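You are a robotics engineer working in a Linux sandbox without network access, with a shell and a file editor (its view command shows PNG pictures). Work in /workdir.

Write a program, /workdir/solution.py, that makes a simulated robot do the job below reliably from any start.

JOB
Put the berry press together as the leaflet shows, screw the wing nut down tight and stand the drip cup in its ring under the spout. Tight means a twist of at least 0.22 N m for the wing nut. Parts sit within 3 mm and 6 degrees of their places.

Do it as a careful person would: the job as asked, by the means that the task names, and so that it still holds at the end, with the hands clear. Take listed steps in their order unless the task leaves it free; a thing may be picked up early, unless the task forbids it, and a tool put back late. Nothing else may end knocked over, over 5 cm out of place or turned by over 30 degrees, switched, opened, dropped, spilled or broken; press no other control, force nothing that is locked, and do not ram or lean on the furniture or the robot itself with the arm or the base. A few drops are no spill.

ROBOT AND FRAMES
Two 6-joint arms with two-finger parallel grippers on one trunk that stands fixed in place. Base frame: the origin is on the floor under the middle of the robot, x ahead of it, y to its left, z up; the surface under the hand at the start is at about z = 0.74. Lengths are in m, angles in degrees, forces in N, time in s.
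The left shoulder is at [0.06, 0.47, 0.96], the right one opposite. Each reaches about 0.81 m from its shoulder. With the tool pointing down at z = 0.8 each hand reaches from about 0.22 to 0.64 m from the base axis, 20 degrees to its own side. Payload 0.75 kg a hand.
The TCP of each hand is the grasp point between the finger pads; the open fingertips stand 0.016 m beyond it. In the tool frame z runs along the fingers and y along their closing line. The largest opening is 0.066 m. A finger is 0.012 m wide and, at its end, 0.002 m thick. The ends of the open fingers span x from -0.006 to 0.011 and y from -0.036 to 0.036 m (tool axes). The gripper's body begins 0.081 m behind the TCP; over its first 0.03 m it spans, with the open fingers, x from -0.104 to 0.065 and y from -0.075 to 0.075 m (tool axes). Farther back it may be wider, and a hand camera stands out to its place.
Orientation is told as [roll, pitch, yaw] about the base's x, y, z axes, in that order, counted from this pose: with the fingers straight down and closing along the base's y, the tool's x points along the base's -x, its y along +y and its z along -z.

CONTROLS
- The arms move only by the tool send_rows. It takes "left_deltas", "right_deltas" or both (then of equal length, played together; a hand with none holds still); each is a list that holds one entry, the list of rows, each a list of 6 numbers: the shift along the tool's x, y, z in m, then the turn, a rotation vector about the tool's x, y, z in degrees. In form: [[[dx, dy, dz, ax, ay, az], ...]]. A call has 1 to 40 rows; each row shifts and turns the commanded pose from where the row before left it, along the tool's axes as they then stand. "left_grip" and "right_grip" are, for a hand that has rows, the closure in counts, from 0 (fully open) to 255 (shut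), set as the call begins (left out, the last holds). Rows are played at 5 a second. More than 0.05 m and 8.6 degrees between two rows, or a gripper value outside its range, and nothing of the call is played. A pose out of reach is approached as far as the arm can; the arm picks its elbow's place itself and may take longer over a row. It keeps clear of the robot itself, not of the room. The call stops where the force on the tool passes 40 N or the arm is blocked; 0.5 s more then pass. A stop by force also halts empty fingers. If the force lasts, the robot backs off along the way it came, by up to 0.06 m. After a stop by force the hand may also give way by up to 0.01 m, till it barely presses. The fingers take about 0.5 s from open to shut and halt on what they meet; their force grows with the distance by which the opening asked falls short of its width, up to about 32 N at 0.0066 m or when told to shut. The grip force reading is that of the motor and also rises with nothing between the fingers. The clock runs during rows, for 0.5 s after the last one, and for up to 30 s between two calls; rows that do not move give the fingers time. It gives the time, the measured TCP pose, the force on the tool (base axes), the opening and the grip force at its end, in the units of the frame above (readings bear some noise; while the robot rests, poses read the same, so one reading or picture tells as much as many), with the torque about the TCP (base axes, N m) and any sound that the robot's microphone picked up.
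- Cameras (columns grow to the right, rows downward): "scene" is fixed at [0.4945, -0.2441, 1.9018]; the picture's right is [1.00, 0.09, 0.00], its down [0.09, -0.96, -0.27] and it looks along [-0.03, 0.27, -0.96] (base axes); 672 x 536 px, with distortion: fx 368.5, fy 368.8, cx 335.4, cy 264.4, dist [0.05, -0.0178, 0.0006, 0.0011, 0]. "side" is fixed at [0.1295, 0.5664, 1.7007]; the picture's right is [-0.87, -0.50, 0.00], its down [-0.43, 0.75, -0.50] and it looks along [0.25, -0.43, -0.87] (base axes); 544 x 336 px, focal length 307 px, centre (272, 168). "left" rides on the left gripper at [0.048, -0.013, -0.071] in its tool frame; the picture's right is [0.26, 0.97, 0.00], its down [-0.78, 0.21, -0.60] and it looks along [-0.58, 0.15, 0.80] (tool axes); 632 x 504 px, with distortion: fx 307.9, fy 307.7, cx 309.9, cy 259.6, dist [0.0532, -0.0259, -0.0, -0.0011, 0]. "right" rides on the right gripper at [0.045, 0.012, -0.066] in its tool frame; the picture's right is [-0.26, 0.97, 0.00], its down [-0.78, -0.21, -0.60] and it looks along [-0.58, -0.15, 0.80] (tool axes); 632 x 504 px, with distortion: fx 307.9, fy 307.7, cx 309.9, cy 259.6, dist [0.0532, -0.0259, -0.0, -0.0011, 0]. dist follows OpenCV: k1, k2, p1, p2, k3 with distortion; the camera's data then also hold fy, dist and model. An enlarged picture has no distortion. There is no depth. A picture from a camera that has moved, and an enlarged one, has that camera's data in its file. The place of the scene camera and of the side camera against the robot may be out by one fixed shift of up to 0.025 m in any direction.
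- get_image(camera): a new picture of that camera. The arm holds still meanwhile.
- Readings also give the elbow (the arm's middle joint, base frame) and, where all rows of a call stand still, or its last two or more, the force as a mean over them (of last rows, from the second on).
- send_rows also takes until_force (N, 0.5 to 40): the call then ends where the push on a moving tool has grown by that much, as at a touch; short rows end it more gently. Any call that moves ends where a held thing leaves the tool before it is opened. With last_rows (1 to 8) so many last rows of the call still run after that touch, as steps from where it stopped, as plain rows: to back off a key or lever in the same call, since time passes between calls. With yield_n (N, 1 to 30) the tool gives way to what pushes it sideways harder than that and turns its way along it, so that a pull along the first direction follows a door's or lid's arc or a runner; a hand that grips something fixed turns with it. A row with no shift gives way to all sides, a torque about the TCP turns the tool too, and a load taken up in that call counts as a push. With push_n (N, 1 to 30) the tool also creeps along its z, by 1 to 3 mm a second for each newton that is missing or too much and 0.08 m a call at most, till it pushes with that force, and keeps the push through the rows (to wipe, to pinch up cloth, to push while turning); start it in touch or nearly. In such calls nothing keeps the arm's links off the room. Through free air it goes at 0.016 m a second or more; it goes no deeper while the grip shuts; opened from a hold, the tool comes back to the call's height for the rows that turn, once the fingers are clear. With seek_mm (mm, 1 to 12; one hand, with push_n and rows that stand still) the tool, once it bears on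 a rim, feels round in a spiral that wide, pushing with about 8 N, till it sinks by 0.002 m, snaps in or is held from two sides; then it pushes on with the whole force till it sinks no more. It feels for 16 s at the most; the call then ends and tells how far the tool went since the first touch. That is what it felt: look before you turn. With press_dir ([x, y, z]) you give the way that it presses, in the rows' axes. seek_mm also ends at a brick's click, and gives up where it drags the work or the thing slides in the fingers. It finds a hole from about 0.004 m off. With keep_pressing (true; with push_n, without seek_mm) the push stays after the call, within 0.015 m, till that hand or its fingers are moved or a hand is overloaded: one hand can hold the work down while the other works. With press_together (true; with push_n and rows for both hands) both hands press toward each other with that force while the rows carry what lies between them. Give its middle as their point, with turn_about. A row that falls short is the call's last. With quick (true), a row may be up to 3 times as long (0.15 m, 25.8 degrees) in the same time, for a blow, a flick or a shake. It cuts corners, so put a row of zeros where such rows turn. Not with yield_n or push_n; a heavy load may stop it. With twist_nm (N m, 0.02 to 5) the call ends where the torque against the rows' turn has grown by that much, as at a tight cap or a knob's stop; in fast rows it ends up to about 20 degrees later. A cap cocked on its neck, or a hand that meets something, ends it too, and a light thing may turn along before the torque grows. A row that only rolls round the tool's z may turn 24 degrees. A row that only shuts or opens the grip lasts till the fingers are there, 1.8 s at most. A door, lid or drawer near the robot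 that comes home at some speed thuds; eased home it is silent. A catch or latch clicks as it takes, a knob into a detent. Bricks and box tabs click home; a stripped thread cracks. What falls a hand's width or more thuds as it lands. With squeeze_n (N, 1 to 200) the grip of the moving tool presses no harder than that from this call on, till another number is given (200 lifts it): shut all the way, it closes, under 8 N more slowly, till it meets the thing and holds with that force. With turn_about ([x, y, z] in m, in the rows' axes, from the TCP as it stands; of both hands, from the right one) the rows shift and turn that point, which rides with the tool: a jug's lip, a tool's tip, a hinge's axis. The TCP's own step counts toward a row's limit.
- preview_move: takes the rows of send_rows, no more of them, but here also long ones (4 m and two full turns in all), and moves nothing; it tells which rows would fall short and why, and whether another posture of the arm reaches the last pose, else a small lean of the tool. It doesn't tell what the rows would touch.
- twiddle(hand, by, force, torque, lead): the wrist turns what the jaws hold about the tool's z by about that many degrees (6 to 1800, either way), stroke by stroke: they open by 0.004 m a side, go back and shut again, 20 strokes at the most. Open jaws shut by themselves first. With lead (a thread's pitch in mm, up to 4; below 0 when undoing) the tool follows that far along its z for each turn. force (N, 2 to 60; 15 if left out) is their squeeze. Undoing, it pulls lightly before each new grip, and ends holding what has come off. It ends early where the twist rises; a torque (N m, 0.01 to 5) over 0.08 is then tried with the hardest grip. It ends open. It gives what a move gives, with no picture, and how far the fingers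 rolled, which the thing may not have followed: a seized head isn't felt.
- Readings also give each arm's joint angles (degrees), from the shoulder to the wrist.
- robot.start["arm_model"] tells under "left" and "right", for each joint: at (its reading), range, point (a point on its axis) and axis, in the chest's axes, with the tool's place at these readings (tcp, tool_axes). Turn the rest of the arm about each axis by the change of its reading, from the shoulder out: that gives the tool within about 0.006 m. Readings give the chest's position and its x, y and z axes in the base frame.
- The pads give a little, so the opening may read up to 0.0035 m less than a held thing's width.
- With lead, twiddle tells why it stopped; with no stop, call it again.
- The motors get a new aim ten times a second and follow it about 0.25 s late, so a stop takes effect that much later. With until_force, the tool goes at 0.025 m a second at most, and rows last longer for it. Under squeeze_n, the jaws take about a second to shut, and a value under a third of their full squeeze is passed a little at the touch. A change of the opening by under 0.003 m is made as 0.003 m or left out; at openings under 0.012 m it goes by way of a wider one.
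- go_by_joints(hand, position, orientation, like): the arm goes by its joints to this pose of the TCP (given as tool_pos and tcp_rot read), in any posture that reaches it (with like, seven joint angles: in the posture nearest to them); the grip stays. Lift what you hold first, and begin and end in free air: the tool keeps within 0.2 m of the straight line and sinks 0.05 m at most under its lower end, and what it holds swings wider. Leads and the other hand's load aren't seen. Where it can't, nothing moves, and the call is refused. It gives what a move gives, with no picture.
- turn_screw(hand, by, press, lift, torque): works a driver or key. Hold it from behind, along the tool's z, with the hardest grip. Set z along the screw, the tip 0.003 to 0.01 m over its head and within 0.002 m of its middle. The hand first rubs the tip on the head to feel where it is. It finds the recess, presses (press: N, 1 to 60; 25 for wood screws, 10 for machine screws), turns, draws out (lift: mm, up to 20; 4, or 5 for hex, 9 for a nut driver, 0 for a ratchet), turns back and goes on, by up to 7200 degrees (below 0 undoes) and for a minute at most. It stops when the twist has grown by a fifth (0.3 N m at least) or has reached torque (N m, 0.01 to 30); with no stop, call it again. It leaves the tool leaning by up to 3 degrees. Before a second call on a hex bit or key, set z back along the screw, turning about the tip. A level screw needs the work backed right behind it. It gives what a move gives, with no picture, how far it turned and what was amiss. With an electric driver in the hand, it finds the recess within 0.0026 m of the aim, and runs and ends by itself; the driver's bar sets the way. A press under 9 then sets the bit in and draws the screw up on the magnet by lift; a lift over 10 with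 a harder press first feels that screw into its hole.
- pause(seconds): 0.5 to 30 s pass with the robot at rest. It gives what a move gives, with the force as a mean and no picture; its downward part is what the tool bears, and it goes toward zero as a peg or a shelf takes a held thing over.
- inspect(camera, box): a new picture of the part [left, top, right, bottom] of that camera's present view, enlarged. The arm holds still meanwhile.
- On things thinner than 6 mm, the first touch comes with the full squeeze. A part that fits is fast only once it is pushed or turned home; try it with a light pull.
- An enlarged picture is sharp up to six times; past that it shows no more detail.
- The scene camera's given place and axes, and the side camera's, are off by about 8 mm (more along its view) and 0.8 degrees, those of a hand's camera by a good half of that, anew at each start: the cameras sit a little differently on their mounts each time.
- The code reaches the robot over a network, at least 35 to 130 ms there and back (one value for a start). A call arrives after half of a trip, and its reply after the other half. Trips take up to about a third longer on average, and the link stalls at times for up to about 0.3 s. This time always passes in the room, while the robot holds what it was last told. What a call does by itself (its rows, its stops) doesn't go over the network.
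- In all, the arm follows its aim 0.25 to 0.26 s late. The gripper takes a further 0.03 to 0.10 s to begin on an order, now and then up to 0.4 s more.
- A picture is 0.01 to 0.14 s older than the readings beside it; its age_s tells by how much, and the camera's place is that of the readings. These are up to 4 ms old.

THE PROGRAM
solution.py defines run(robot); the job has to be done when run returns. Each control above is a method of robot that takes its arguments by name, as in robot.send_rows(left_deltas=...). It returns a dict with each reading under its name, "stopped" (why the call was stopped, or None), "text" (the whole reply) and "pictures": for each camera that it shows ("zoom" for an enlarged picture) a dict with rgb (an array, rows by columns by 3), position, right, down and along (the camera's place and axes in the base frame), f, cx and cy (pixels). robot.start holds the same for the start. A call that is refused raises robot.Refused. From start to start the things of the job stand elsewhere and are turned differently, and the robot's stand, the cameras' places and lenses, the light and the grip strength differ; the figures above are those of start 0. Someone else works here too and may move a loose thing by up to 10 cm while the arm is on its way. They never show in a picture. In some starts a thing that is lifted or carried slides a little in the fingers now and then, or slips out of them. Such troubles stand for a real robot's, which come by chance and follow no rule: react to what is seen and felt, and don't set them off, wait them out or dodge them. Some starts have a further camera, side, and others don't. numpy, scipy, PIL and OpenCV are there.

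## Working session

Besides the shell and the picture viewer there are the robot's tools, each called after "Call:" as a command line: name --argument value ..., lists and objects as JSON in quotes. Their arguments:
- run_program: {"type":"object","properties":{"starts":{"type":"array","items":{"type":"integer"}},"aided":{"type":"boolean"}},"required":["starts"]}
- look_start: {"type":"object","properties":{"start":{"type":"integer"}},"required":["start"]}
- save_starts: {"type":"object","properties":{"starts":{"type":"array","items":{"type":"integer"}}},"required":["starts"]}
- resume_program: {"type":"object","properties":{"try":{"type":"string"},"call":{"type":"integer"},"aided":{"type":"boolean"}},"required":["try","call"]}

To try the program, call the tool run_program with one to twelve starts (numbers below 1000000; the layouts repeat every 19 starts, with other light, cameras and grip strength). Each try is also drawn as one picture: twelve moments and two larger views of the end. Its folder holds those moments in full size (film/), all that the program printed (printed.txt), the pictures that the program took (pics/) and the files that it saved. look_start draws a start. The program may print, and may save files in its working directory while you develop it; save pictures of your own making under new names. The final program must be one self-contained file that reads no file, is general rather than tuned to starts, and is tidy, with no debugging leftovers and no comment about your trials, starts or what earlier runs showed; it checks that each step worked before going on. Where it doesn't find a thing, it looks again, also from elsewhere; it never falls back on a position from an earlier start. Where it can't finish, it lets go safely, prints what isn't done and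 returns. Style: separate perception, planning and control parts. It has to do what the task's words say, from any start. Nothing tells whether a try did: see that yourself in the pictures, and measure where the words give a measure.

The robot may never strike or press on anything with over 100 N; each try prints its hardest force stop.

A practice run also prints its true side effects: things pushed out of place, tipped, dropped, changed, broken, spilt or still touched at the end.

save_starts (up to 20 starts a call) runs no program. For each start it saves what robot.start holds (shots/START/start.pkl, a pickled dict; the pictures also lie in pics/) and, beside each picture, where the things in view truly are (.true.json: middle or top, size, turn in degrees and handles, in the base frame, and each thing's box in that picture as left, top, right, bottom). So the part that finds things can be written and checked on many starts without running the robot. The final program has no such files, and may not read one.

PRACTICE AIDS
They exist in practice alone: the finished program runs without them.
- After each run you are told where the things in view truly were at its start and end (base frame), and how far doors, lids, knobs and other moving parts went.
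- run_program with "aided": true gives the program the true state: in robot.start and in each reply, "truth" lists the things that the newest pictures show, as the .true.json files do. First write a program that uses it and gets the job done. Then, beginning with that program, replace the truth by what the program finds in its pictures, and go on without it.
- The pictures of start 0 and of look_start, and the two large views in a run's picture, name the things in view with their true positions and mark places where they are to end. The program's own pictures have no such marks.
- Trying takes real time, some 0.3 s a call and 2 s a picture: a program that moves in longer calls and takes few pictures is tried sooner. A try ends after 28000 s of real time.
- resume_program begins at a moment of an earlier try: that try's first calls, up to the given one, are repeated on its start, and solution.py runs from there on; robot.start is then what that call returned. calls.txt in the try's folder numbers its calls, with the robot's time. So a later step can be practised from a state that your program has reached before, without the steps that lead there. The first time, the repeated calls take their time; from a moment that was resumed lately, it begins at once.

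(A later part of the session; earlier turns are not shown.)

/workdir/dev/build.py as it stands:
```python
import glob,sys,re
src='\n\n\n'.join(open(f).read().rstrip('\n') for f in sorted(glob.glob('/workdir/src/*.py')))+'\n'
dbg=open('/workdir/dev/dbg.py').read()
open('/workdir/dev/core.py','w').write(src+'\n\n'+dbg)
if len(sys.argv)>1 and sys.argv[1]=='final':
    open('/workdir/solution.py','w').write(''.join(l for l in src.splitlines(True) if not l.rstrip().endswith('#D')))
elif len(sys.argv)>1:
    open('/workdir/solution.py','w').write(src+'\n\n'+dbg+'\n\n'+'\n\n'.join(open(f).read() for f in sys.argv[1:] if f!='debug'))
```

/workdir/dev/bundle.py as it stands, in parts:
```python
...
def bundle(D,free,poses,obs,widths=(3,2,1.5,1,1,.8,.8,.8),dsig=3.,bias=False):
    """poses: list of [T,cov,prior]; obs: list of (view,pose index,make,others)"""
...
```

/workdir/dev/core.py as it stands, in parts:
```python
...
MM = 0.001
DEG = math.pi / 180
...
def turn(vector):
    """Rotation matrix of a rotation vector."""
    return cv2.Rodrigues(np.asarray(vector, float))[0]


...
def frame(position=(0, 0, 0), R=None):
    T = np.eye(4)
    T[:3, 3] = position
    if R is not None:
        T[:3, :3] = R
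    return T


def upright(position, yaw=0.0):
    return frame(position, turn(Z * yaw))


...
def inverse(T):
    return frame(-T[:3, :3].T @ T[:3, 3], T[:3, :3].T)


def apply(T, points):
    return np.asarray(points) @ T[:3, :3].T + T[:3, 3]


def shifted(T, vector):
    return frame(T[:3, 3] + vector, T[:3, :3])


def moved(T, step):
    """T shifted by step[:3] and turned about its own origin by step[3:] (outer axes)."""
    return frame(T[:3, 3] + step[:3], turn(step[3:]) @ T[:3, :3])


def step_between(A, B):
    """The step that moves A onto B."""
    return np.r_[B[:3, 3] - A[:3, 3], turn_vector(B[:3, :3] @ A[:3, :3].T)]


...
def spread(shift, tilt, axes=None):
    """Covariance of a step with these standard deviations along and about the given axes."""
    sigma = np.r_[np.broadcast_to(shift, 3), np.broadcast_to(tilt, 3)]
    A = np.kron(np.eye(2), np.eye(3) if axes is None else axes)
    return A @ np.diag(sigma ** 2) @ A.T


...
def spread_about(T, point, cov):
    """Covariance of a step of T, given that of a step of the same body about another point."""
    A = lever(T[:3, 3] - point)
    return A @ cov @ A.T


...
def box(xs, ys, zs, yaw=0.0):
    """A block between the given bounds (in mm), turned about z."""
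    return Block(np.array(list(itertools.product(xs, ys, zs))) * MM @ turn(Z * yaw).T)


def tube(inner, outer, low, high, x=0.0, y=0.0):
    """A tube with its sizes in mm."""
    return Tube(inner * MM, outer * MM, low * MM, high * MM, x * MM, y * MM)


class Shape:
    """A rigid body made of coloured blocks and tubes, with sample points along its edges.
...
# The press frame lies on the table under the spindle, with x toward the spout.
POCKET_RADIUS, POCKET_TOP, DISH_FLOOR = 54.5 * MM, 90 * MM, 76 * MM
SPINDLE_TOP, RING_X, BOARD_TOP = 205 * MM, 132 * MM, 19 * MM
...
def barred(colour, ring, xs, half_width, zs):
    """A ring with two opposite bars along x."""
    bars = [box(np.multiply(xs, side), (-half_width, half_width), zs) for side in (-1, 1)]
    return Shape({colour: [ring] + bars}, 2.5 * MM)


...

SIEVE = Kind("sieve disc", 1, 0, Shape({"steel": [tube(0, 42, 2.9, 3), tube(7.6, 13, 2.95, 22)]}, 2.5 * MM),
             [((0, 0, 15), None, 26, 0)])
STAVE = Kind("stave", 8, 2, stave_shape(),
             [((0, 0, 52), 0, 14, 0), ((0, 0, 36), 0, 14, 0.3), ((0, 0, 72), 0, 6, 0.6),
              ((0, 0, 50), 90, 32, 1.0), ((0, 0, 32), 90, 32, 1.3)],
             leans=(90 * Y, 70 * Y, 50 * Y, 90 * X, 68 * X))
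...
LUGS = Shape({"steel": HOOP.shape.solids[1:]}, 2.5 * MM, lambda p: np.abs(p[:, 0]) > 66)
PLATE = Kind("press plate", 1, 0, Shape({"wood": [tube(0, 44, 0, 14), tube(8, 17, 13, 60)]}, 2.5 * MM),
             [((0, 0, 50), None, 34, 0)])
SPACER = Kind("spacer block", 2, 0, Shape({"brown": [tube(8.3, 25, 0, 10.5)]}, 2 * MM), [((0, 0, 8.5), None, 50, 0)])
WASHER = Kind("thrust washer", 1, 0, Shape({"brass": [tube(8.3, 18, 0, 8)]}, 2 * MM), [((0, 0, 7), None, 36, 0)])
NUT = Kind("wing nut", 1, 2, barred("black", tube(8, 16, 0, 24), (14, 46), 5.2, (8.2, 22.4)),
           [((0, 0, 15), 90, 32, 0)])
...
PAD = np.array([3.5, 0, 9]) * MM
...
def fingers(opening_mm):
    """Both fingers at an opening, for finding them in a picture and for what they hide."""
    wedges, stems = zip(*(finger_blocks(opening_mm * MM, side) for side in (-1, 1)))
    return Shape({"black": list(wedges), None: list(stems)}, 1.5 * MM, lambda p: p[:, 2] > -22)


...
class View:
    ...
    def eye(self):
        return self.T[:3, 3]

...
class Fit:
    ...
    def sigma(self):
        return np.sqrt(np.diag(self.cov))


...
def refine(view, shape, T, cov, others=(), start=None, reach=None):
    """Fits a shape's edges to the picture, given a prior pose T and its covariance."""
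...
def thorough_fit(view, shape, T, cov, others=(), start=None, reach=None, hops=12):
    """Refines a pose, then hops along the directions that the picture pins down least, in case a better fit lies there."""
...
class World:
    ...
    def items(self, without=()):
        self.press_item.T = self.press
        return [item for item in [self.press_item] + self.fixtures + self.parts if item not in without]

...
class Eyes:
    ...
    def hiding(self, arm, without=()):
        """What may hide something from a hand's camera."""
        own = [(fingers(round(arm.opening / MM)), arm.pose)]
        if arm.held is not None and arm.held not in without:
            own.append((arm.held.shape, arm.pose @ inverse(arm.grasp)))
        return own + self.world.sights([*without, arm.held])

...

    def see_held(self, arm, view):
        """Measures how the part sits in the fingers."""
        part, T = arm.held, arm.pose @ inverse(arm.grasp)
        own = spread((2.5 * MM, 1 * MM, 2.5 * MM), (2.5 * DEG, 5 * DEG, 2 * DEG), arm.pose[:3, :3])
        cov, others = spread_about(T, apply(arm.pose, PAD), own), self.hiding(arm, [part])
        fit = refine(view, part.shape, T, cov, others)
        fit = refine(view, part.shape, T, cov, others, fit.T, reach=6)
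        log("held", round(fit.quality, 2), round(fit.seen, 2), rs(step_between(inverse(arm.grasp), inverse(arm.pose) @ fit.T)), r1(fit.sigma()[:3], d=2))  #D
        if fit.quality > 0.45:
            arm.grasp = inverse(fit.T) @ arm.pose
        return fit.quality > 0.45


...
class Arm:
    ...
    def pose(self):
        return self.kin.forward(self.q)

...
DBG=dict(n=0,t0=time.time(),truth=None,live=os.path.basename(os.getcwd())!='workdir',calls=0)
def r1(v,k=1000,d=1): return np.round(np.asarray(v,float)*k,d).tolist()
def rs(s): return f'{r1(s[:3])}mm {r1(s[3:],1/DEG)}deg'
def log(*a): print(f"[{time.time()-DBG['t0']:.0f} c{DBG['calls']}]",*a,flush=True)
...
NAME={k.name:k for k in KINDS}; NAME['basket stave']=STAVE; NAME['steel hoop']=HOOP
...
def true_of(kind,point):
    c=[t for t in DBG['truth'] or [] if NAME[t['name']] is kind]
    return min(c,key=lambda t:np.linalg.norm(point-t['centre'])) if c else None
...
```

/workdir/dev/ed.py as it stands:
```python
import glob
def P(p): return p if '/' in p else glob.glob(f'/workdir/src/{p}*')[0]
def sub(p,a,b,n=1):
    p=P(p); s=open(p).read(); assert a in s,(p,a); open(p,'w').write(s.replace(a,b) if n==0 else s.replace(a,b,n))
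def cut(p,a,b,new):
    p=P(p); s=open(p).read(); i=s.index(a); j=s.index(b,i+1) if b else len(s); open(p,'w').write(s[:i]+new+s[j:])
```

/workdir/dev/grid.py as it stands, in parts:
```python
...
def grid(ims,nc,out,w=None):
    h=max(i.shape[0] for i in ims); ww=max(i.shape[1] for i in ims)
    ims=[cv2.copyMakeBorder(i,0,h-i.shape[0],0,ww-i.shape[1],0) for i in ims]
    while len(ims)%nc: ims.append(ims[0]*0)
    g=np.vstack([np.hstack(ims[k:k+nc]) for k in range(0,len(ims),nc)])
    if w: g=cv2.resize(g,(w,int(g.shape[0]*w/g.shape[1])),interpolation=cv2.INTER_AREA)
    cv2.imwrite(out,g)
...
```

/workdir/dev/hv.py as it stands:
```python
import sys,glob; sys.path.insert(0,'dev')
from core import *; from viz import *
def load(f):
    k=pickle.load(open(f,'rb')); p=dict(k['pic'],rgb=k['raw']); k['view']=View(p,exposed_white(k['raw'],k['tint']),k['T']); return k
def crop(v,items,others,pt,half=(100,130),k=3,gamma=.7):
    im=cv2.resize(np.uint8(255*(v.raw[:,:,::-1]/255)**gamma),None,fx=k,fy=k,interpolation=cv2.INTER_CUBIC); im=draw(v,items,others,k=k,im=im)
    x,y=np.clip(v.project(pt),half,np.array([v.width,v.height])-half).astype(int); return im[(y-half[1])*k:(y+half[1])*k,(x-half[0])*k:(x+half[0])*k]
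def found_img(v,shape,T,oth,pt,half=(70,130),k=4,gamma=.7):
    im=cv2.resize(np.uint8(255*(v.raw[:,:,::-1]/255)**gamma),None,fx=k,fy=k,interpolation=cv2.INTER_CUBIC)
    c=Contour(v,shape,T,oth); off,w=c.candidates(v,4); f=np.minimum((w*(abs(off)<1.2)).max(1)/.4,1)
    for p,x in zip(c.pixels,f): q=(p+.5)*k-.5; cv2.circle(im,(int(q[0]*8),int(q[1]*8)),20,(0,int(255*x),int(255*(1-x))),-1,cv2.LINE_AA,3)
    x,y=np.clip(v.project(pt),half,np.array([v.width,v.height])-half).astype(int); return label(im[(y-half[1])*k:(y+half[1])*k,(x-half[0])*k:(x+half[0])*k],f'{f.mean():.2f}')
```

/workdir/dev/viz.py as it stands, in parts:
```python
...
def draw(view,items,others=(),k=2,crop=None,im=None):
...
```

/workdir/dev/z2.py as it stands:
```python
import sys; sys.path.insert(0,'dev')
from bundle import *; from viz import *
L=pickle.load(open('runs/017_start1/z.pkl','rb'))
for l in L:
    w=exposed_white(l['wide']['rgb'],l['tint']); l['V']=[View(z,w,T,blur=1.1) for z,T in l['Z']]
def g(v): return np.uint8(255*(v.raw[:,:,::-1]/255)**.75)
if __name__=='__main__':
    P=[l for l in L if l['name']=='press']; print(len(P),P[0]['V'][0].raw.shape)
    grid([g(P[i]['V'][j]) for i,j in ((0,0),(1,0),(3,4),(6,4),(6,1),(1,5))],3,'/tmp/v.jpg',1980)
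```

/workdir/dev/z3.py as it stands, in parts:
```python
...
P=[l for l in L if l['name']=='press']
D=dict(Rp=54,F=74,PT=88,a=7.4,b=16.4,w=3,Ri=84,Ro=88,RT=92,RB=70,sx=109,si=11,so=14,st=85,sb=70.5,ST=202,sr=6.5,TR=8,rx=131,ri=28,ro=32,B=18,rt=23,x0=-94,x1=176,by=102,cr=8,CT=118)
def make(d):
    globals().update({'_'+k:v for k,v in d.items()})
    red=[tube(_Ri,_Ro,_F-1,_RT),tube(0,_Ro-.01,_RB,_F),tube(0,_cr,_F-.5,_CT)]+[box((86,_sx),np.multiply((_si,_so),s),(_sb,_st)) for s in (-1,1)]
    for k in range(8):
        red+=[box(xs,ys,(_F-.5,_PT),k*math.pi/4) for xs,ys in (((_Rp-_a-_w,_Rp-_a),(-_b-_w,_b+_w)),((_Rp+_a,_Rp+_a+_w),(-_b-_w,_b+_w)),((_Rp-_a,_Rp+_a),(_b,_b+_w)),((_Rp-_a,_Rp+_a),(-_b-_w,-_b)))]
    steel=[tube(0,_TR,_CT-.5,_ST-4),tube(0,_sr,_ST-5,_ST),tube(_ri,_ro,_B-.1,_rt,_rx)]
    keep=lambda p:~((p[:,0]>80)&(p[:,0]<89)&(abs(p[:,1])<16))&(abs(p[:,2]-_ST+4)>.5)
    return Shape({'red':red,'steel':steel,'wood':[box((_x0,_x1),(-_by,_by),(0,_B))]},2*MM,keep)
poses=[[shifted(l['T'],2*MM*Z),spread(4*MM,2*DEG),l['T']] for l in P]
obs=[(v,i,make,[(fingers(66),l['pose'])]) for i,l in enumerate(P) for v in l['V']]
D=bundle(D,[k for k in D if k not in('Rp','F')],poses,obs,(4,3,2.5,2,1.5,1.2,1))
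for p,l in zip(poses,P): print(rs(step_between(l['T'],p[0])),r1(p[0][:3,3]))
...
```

View /tmp/v.jpg

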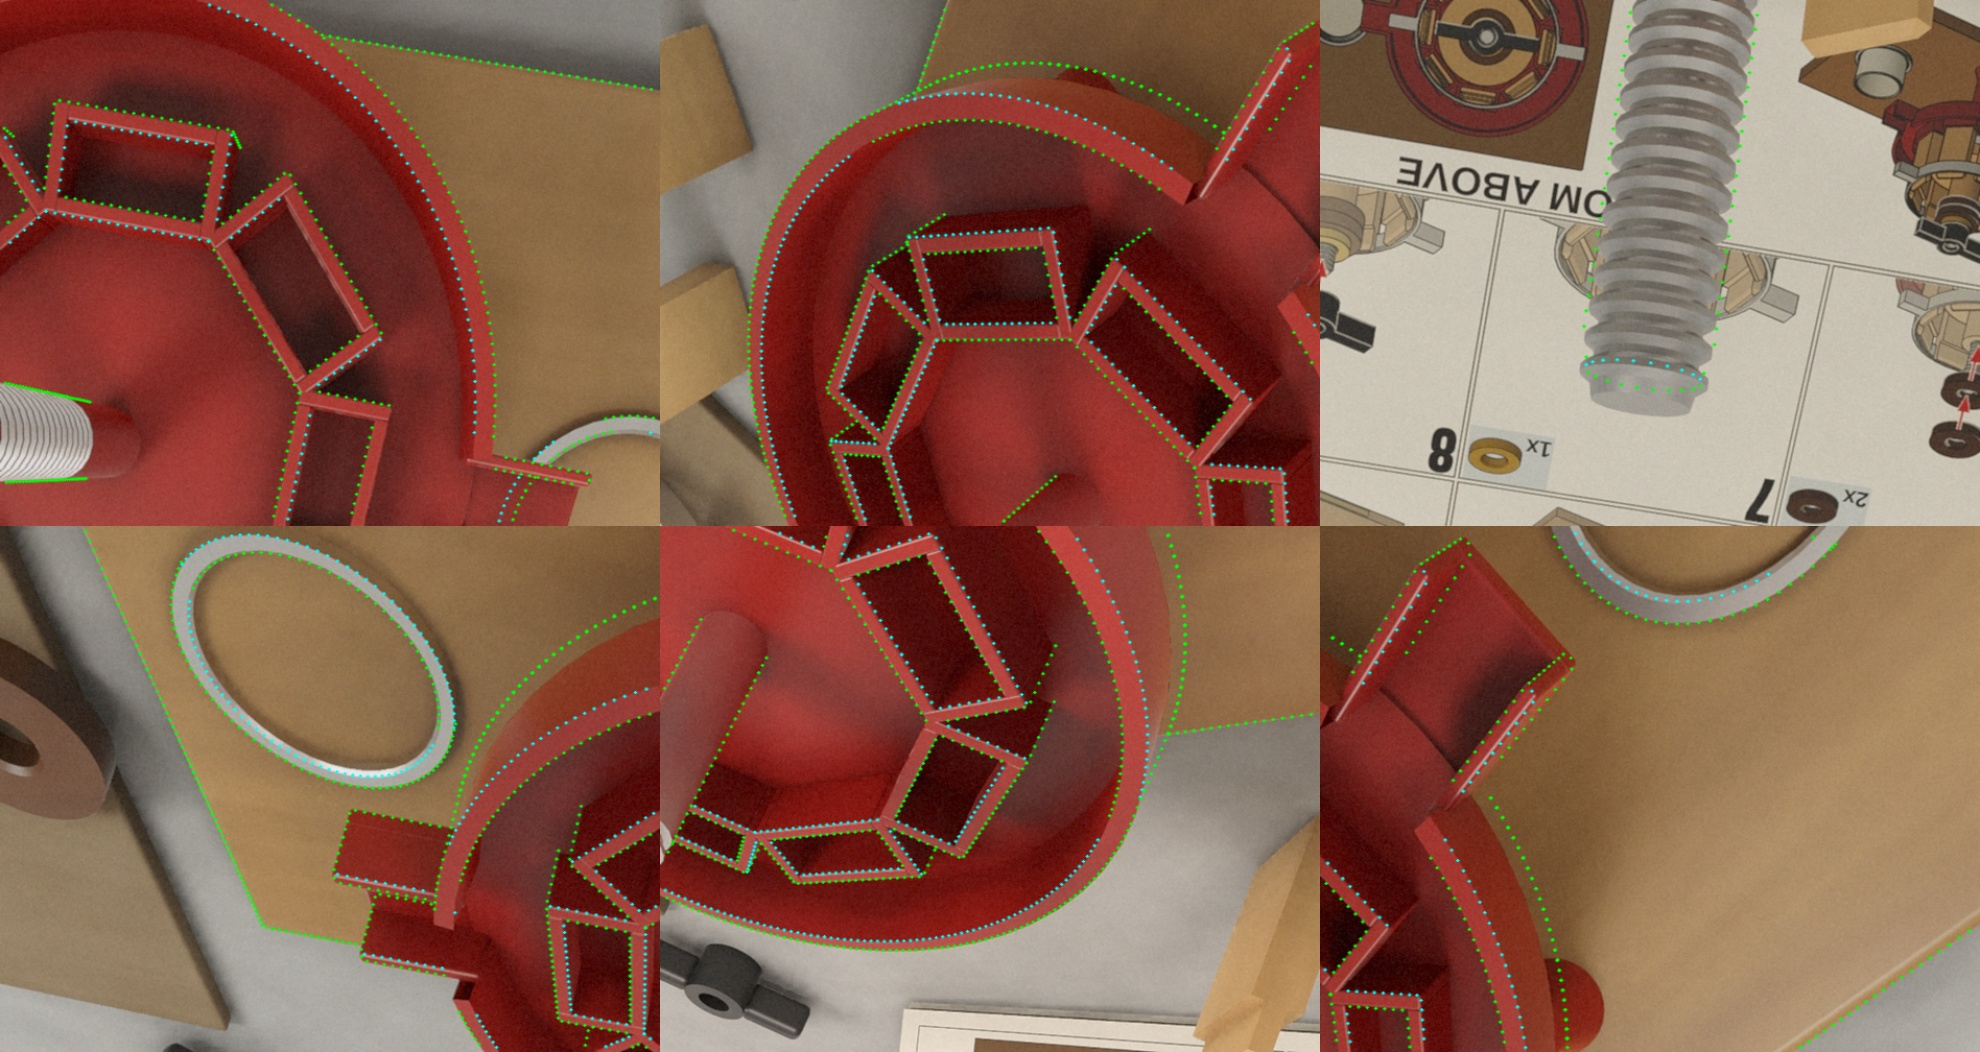

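```bash
cd /workdir && export OMP_NUM_THREADS=1 && sed -i 's/ST=202,sr=6.5/ST=204,sr=6.5,RL=78/; s/red=\[tube(_Ri,_Ro,_F-1,_RT),tube(0,_Ro-.01,_RB,_F)/red=[tube(_Ri,_Ro,_RL,_RT),tube(0,80,70,_F)/; s/a=7.4,b=16.4,w=3,/a=7,b=15.8,w=3.3,/; s/(4,3,2.5,2,1.5,1.2,1))/(3,2,1.5,1))/; s/^grid.*//; s/shifted(l\[.T.\],2\*MM\*Z)/shifted(l["T"],3.6*MM*Z)/' dev/z3.py && cat > dev/z4.py <<'E'
from z2 import *
def bars(c,ring,d): return barred(c,ring,(d['b0'],d['b1']),d['bw'],(d['z0'],d['z1']))
M={'hoop':(dict(ri=60.5,ro=64.5,H=14,b0=63,b1=88,bw=6,z0=1,z1=13),lambda d:bars('steel',tube(d['ri'],d['ro'],0,d['H']),d),('ro','b0')),
'sieve disc':(dict(R=42,t=3,ri=8.5,ro=13,H=22),lambda d:Shape({'steel':[tube(0,d['R'],0,d['t']),tube(d['ri'],d['ro'],1,d['H'])]},1.5*MM),('R',)),
'press plate':(dict(R=44,t=14,ri=8.5,ro=17,H=60),lambda d:Shape({'wood':[tube(0,d['R'],0,d['t']),tube(d['ri'],d['ro'],10,d['H'])]},1.5*MM),('R',)),
'spacer block':(dict(R=25,ri=8.5,H=11),lambda d:Shape({'brown':[tube(d['ri'],d['R'],0,d['H'])]},1*MM),('R',)),
'thrust washer':(dict(R=18,ri=8.5,H=8),lambda d:Shape({'brass':[tube(d['ri'],d['R'],0,d['H'])]},1*MM),('R',)),
'wing nut':(dict(ri=8,ro=16,H=24,b0=14,b1=46,bw=5.2,z0=8.2,z1=22.4),lambda d:bars('black',tube(d['ri'],d['ro'],0,d['H']),d),('b1','b0')),
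'drip cup':(dict(R=27,ri=24,H=34),lambda d:Shape({'pale':[tube(d['ri'],d['R'],0,d['H']),tube(0,25,0,3)]},1.5*MM),('R',))}
ims=[]
for n,(D,make,fix) in M.items():
    P=[l for l in L if l['name']==n]; poses=[[l['T'],spread(4*MM,3*DEG),l['T']] for l in P]
    print(n,end=' '); D=bundle(D,[k for k in D if k not in fix],poses,[(l['V'][0],i,make,()) for i,l in enumerate(P)],(5,4,3,2,1.5,1.2,1))
    for i in (1,2):
        if n not in('drip cup',): ims.append(draw(P[i]['V'][0],[(make(D),poses[i][0],(0,255,0))],k=1,im=g(P[i]['V'][0]).copy()))
grid(ims,4,'/tmp/v.jpg',2000)
E
python3 dev/z3.py | head -1 & python3 dev/z4.py; wait
```

```text
hoop 0.63 ri=60.56(0.02) H=12.27(0.04) b1=87.73(0.05) bw=5.89(0.03) z0=0.01(0.07) z1=11.42(0.05)
sieve disc 0.9 t=2.85(0.02) ri=8.30(0.01) ro=13.00(0.01) H=21.69(0.03)
press plate 0.83 t=13.87(0.03) ri=8.46(0.01) ro=17.00(0.01) H=59.87(0.04)
spacer block 0.73 ri=8.62(0.01) H=10.90(0.02)
thrust washer 0.69 ri=8.31(0.01) H=8.11(0.01)
wing nut 0.62 ri=8.45(0.02) ro=16.32(0.02) H=24.82(0.06) bw=5.17(0.02) z0=8.01(0.05) z1=23.15(0.06)
drip cup 0.74 ri=23.80(0.01) H=31.47(0.03)
0.55 PT=86.94(0.01) a=6.97(0.00) b=15.78(0.00) w=3.31(0.00) Ri=83.90(0.01) Ro=87.90(0.01) RT=91.49(0.01) RB=70.00(3.00) sx=109.10(0.03) si=10.93(0.01) so=13.59(0.01) st=84.28(0.02) sb=70.92(0.03) ST=202.89(0.02) sr=6.29(0.01) RL=78.09(0.02) TR=8.01(0.00) rx=130.46(0.02) ri=27.52(0.01) ro=31.07(0.01) B=17.65(0.03) rt=22.33(0.03) x0=-94.02(0.08) x1=175.53(0.02) by=102.09(0.02) cr=7.96(0.01) CT=118.00(3.00)
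```

View /tmp/v.jpg

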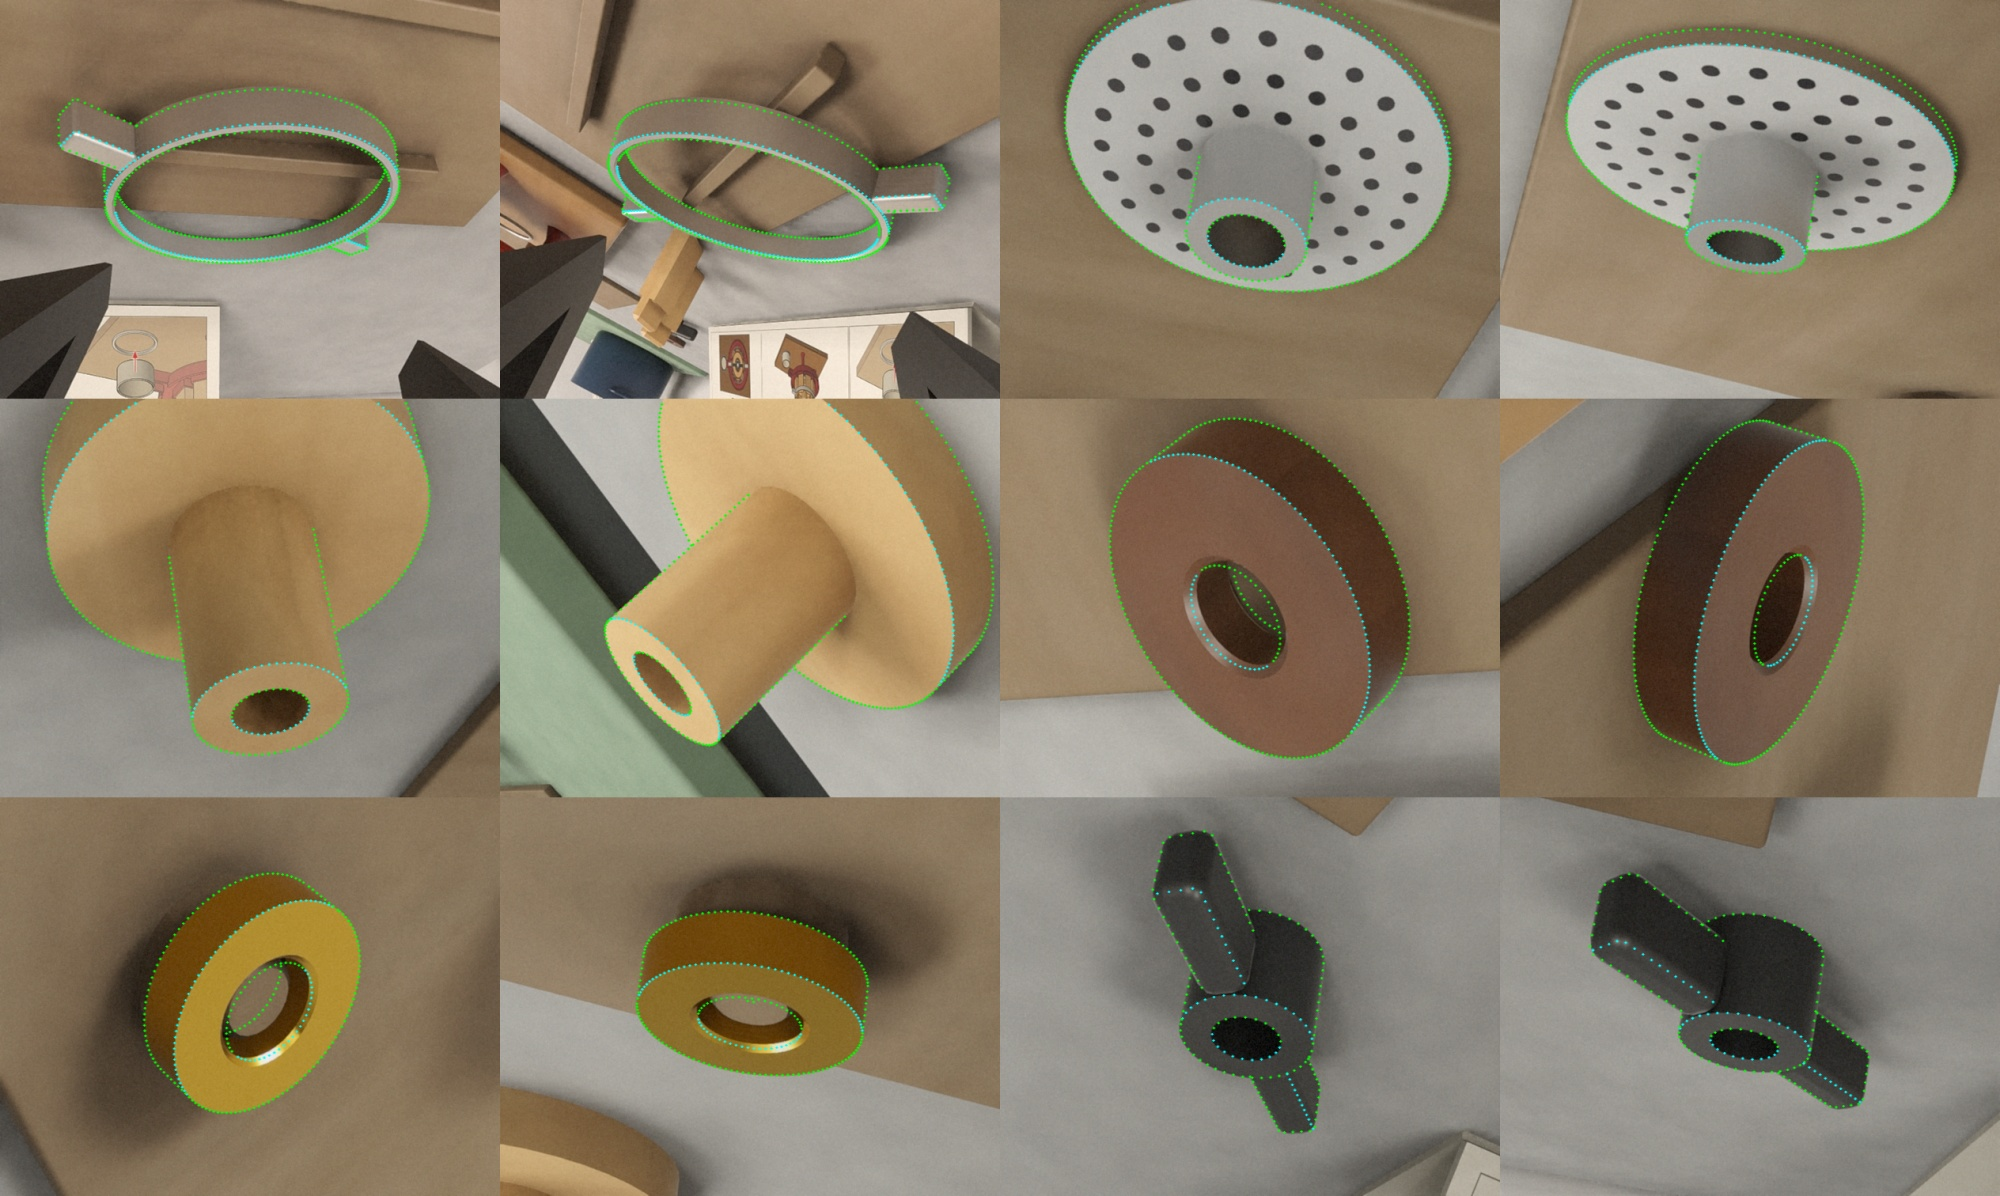

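```bash
cd /workdir && export OMP_NUM_THREADS=1 && cat > /tmp/p.py <<'E'
import sys; sys.path.insert(0,'dev')
from ed import *
cut('20','POCKET_RADIUS, POCKET_TOP','RACK = ','''POCKET_RADIUS, POCKET_TOP, DISH_FLOOR = 54 * MM, 88 * MM, 74 * MM
SPINDLE_TOP, RING_X, BOARD_TOP = 204 * MM, 130.7 * MM, 18 * MM
SHOULDER = 60 * MM  # the height on a stave at which the hoop rests


def press_shape():
    red = [tube(83.9, 88.1, 78.8, 92.3), box((86, 109.4), (10.8, 13.7), (71.5, 85.5)),
           box((86, 109.4), (-13.7, -10.8), (71.5, 85.5))]
    for k in range(8):
        red += [box(xs, ys, (73, 88), k * math.pi / 4)
                for xs, ys in (((43.6, 47.2), (-19.2, 19.2)), ((60.8, 64.4), (-19.2, 19.2)),
                               ((47.2, 60.8), (15.6, 19.2)), ((47.2, 60.8), (-19.2, -15.6)))]
    steel = [tube(0, 8, 118, 201.5), tube(0, 6.5, 200, 204), tube(27.4, 31.3, 18, 23.3, 130.7)]
    hidden = [tube(0, 84, 70, 74), tube(0, 8, 74, 119), box((80, 109), (-11, 11), (71, 73))]

    def keep(p):
        at_spout = (p[:, 0] > 80) & (p[:, 0] < 89) & (np.abs(p[:, 1]) < 16)
        return ~at_spout & (np.abs(p[:, 2] - 118) > 1) & (np.abs(p[:, 2] - 201.5) > 0.1)

    return Shape({"red": red, "steel": steel, "wood": [box((-94, 176), (-102.2, 102.2), (0, 18))], None: hidden},
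                 4 * MM, keep)


PRESS = press_shape()
PRESS_BULK = Shape({None: [box((-94, 176), (-102, 102), (0, 18)), tube(0, 66, 18, 70), tube(0, 88, 68, 74),
                           tube(84, 88, 70, 92), tube(44, 67, 70, 88), box((85, 110), (-14, 14), (70, 86)),
                           tube(0, 8, 70, 204), tube(27.5, 31, 18, 23, 130.7)]})
''')
sub('20','tube(7.6, 13, 2.95, 22)','tube(8.1, 13, 2.95, 22)')
sub('20','tube(8, 17, 13, 60)','tube(8.3, 17, 13, 60)')
sub('20','tube(8.3, 25, 0, 10.5)','tube(9, 25, 0, 11)')
sub('20','tube(8.3, 18, 0, 8)','tube(8.8, 18, 0, 8)')
sub('20','tube(8, 16, 0, 24)','tube(8.3, 16, 0, 24)')
sub('20','(8.2, 22.4)','(8, 22.4)')
cut('38','    def see_held(','',"""    def see_held(self, arm, view, slipped=False):
        \"\"\"Measures how the part sits in the fingers; tells how well the picture bears that out.\"\"\"
        part, T = arm.held, arm.pose @ inverse(arm.grasp)
        others, fits = self.hiding(arm, [part]), []
        for shift, swing, handicap in ((1.5 * MM, 2 * DEG, 0.0), (5 * MM, 9 * DEG, 0.0 if slipped else 0.05)):
            own = spread((shift, 0.7 * MM, shift), (1.5 * DEG, swing, 1.5 * DEG), arm.pose[:3, :3])
            fits.append(thorough_fit(view, part.shape, T, spread_about(T, apply(arm.pose, PAD), own), others))
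            fits[-1].merit -= handicap
        fit = max(fits, key=lambda fit: fit.merit)
        log("held", fits.index(fit), round(fit.quality, 2), round(fit.support, 2), rs(step_between(inverse(arm.grasp), inverse(arm.pose) @ fit.T)), r1(fit.sigma()[:3], d=2))  #D
        if fit.quality > 0.45:
            arm.grasp = inverse(fit.T) @ arm.pose
        return fit.quality > 0.45
""")
E
python3 /tmp/p.py && python3 dev/build.py && cat > dev/t.py <<'E'
import sys; sys.path.insert(0,'dev')
from hv import *
ims=[]
for f in ['k0076_hover','k0079_low','k0084_seated','k0104_hover','k0107_low','k0112_sought']:
    k=load(f'runs/015_start1/{f}.pkl'); v=k['view']; DBG['truth']=k['truth']; t=true_of(STAVE,apply(k['P'],STAVE.shape.middle))
    oth=[(fingers(13),k['pose'])]
    pf=refine(v,PRESS,shifted(k['press'],3*MM*Z),spread(3*MM,.7*DEG),oth+[(STAVE.shape,k['P'])])
    Pt=upright([.439,.019,.74],-90*DEG); mid=apply(pf.T@inverse(Pt),t['centre']); R=pf.T[:3,:3]@turn(Z*(t['yaw']+90)*DEG)
    T0=frame(mid-R@STAVE.shape.middle,R); rnd=np.random.default_rng(1); print(f,round(pf.quality,2),t['tilt'])
    for n in range(4):
        cov=spread_about(T0,apply(k['pose'],PAD),spread((2*MM,.7*MM,2*MM),(1.5*DEG,3*DEG,1.5*DEG),k['pose'][:3,:3]))
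        T=moved(T0,np.linalg.cholesky(cov)@rnd.standard_normal(6))
        fit=thorough_fit(v,STAVE.shape,T,cov,oth); print('   ',rs(step_between(np.eye(4),inverse(T0)@fit.T)),round(fit.support,2))
    ims.append(found_img(v,STAVE.shape,fit.T,oth,mid,half=(55,135),k=3))
grid(ims,6,'/tmp/v.jpg')
E
python3 dev/t.py
```

```text
k0076_hover 0.77 0
    [-0.1, -0.4, -2.9]mm [0.1, 0.5, 0.4]deg 0.72
    [-0.1, -0.5, -3.0]mm [0.1, 0.5, 0.4]deg 0.72
    [-0.1, -0.6, -3.1]mm [0.0, 0.5, 0.4]deg 0.73
    [-0.1, -0.8, -3.0]mm [-0.1, 0.5, 0.5]deg 0.73
k0079_low 0.79 1
    [-0.8, -1.3, -3.0]mm [-1.2, 1.4, 0.5]deg 0.72
    [-0.8, -1.3, -3.0]mm [-1.2, 1.4, 0.5]deg 0.73
    [-0.8, -1.4, -3.0]mm [-1.3, 1.4, 0.5]deg 0.73
    [-0.8, -1.6, -3.0]mm [-1.4, 1.4, 0.6]deg 0.73
k0084_seated 0.76 2
    [-1.1, -1.9, -2.1]mm [-1.0, 1.7, -0.3]deg 0.75
    [-1.2, -2.0, -2.1]mm [-1.0, 1.7, -0.3]deg 0.75
    [-1.2, -2.1, -2.1]mm [-1.1, 1.7, -0.3]deg 0.76
    [-1.2, -2.3, -2.1]mm [-1.3, 1.7, -0.2]deg 0.77
k0104_hover 0.78 3
    [-0.6, 0.3, -2.8]mm [3.2, -0.3, 0.9]deg 0.77
    [-0.6, 0.3, -2.7]mm [3.0, -0.2, 1.0]deg 0.76
    [-0.6, 0.3, -2.7]mm [3.1, -0.2, 0.9]deg 0.77
    [-0.6, 0.3, -2.8]mm [3.1, -0.2, 1.0]deg 0.77
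k0107_low 0.79 6
    [0.4, 2.5, -1.9]mm [5.8, -2.1, 0.8]deg 0.77
    [0.4, 2.6, -1.7]mm [5.7, -2.0, 0.8]deg 0.77
    [0.4, 2.6, -1.8]mm [5.8, -2.0, 0.8]deg 0.78
    [0.4, 2.5, -1.9]mm [5.8, -2.1, 0.9]deg 0.77
k0112_sought 0.83 1
    [-0.1, -1.3, -2.3]mm [1.1, -0.5, 0.8]deg 0.72
    [0.3, -1.1, -1.3]mm [-1.2, -0.8, 0.1]deg 0.72
    [0.3, -1.0, -1.2]mm [-1.2, -0.8, -0.1]deg 0.73
    [-0.1, -1.3, -2.2]mm [1.1, -0.5, 0.9]deg 0.73
```

View /tmp/v.jpg

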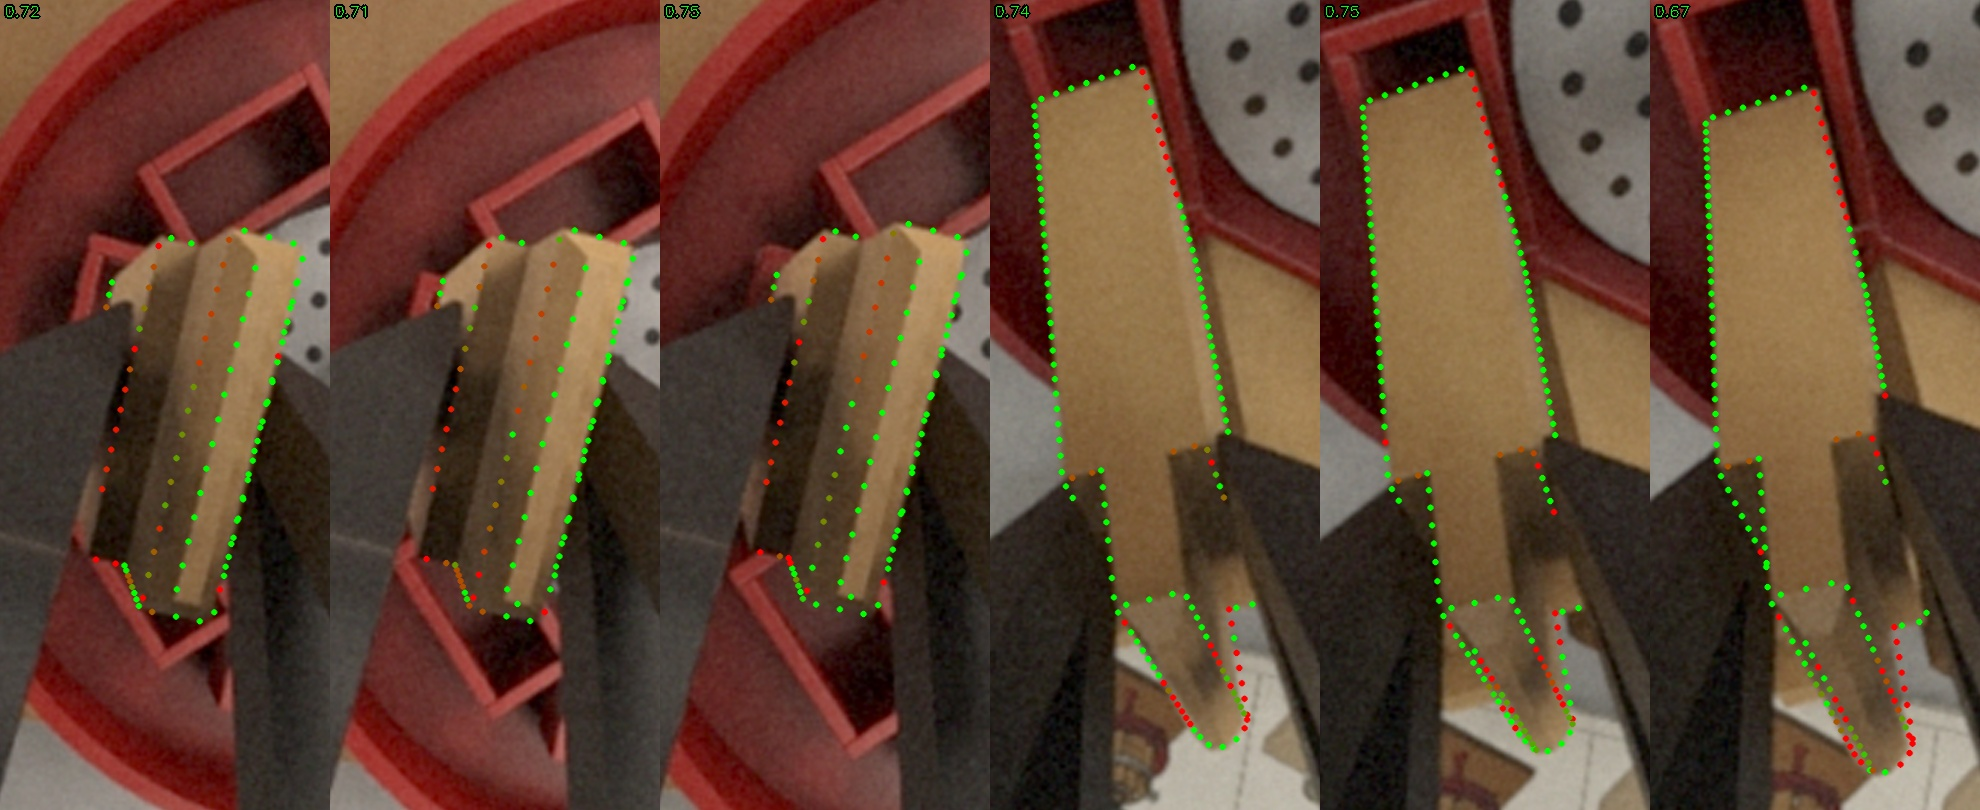

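```bash
cd /workdir && export OMP_NUM_THREADS=1 && cat > dev/t2.py <<'E'
import sys; sys.path.insert(0,'dev')
from hv import *
for f in ['k0048_hover','k0051_low','k0056_seated','k0076_hover','k0079_low','k0084_seated','k0104_hover','k0107_low','k0112_sought']:
    k=load(f'runs/015_start1/{f}.pkl'); v=k['view']; DBG['truth']=k['truth']; K=NAME[k['kind']]; t=true_of(K,apply(k['P'],K.shape.middle))
    oth=[(fingers(round(k['opening']/MM)),k['pose'])]
    pf=thorough_fit(v,PRESS,shifted(k['press'],3*MM*Z),spread(3*MM,.7*DEG),oth+[(K.shape,k['P'])],hops=3)
    Pt=upright([.439,.019,.74],-90*DEG); C=Pt@inverse(pf.T)
    fit=thorough_fit(v,K.shape,k['P'],spread(3*MM,2*DEG),oth)
    print(f,round(pf.quality,2),round(pf.seen,2),r1(pf.T[:3,3]),'held',r1(apply(C@fit.T,K.shape.middle)-t['centre']),r1(t['centre']),'eye',r1(apply(inverse(pf.T),v.eye),d=0),'abs',r1(apply(fit.T,K.shape.middle)-t['centre']))
    if f[1:5]>'0060':
        s=thorough_fit(v,SIEVE.shape,pf.T@upright((0,0,DISH_FLOOR)),spread(3*MM,1*DEG),oth+[(K.shape,fit.T),(PRESS,pf.T)]); print('    sieve',round(s.quality,2),round(s.seen,2),r1(apply(inverse(pf.T),s.T[:3,3])))
E
python3 dev/t2.py
```

```text
k0048_hover 0.84 0.27 [433.8, 16.3, 745.4] held [2.5, -0.0, -1.6] [435.0, 16.0, 970.0] eye [14.0, -86.0, 277.0] abs [-0.9, -2.0, 3.8]
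k0051_low 0.85 0.26 [433.6, 16.4, 745.2] held [2.6, 0.0, -1.2] [436.0, 20.0, 963.0] eye [11.0, -85.0, 270.0] abs [-0.9, -1.9, 4.0]
k0056_seated 0.7 0.27 [434.1, 16.8, 743.5] held [1.9, -0.2, 1.6] [439.0, 19.0, 825.0] eye [12.0, -82.0, 134.0] abs [-2.7, -2.1, 5.1]
k0076_hover 0.79 0.53 [433.7, 11.4, 746.3] held [0.2, -0.5, -3.2] [492.0, 25.0, 892.0] eye [-2.0, 70.0, 259.0] abs [-4.5, -9.3, 3.0]
    sieve 0.96 0.28 [0.5, 0.5, 73.7]
k0079_low 0.79 0.5 [433.8, 11.3, 746.2] held [-4.3, -1.5, -11.1] [494.0, 19.0, 886.0] eye [2.0, 74.0, 253.0] abs [-9.1, -10.3, -5.1]
    sieve 0.94 0.24 [0.3, 0.5, 74.1]
k0084_seated 0.77 0.47 [434.5, 11.4, 745.9] held [-0.0, -1.3, -2.3] [494.0, 21.0, 862.0] eye [1.0, 74.0, 230.0] abs [-4.1, -10.0, 3.4]
    sieve 0.95 0.29 [0.5, 0.1, 73.3]
k0104_hover 0.78 0.33 [434.4, 15.5, 744.4] held [0.2, -0.5, -1.8] [479.0, -17.0, 882.0] eye [84.0, -22.0, 219.0] abs [-3.5, -3.0, 2.6]
    sieve 0.86 0.46 [-0.2, 1.0, 73.7]
k0107_low 0.79 0.31 [434.9, 15.8, 744.7] held [-1.8, -2.4, 0.6] [483.0, -14.0, 868.0] eye [80.0, -14.0, 210.0] abs [-5.1, -4.5, 5.3]
    sieve 0.92 0.46 [-0.3, 0.9, 73.6]
k0112_sought 0.84 0.29 [435.1, 16.2, 744.6] held [-0.2, -0.3, -0.9] [486.0, -12.0, 867.0] eye [74.0, -10.0, 204.0] abs [-3.1, -2.1, 3.6]
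    sieve 0.92 0.46 [-0.4, 0.9, 73.5]
```

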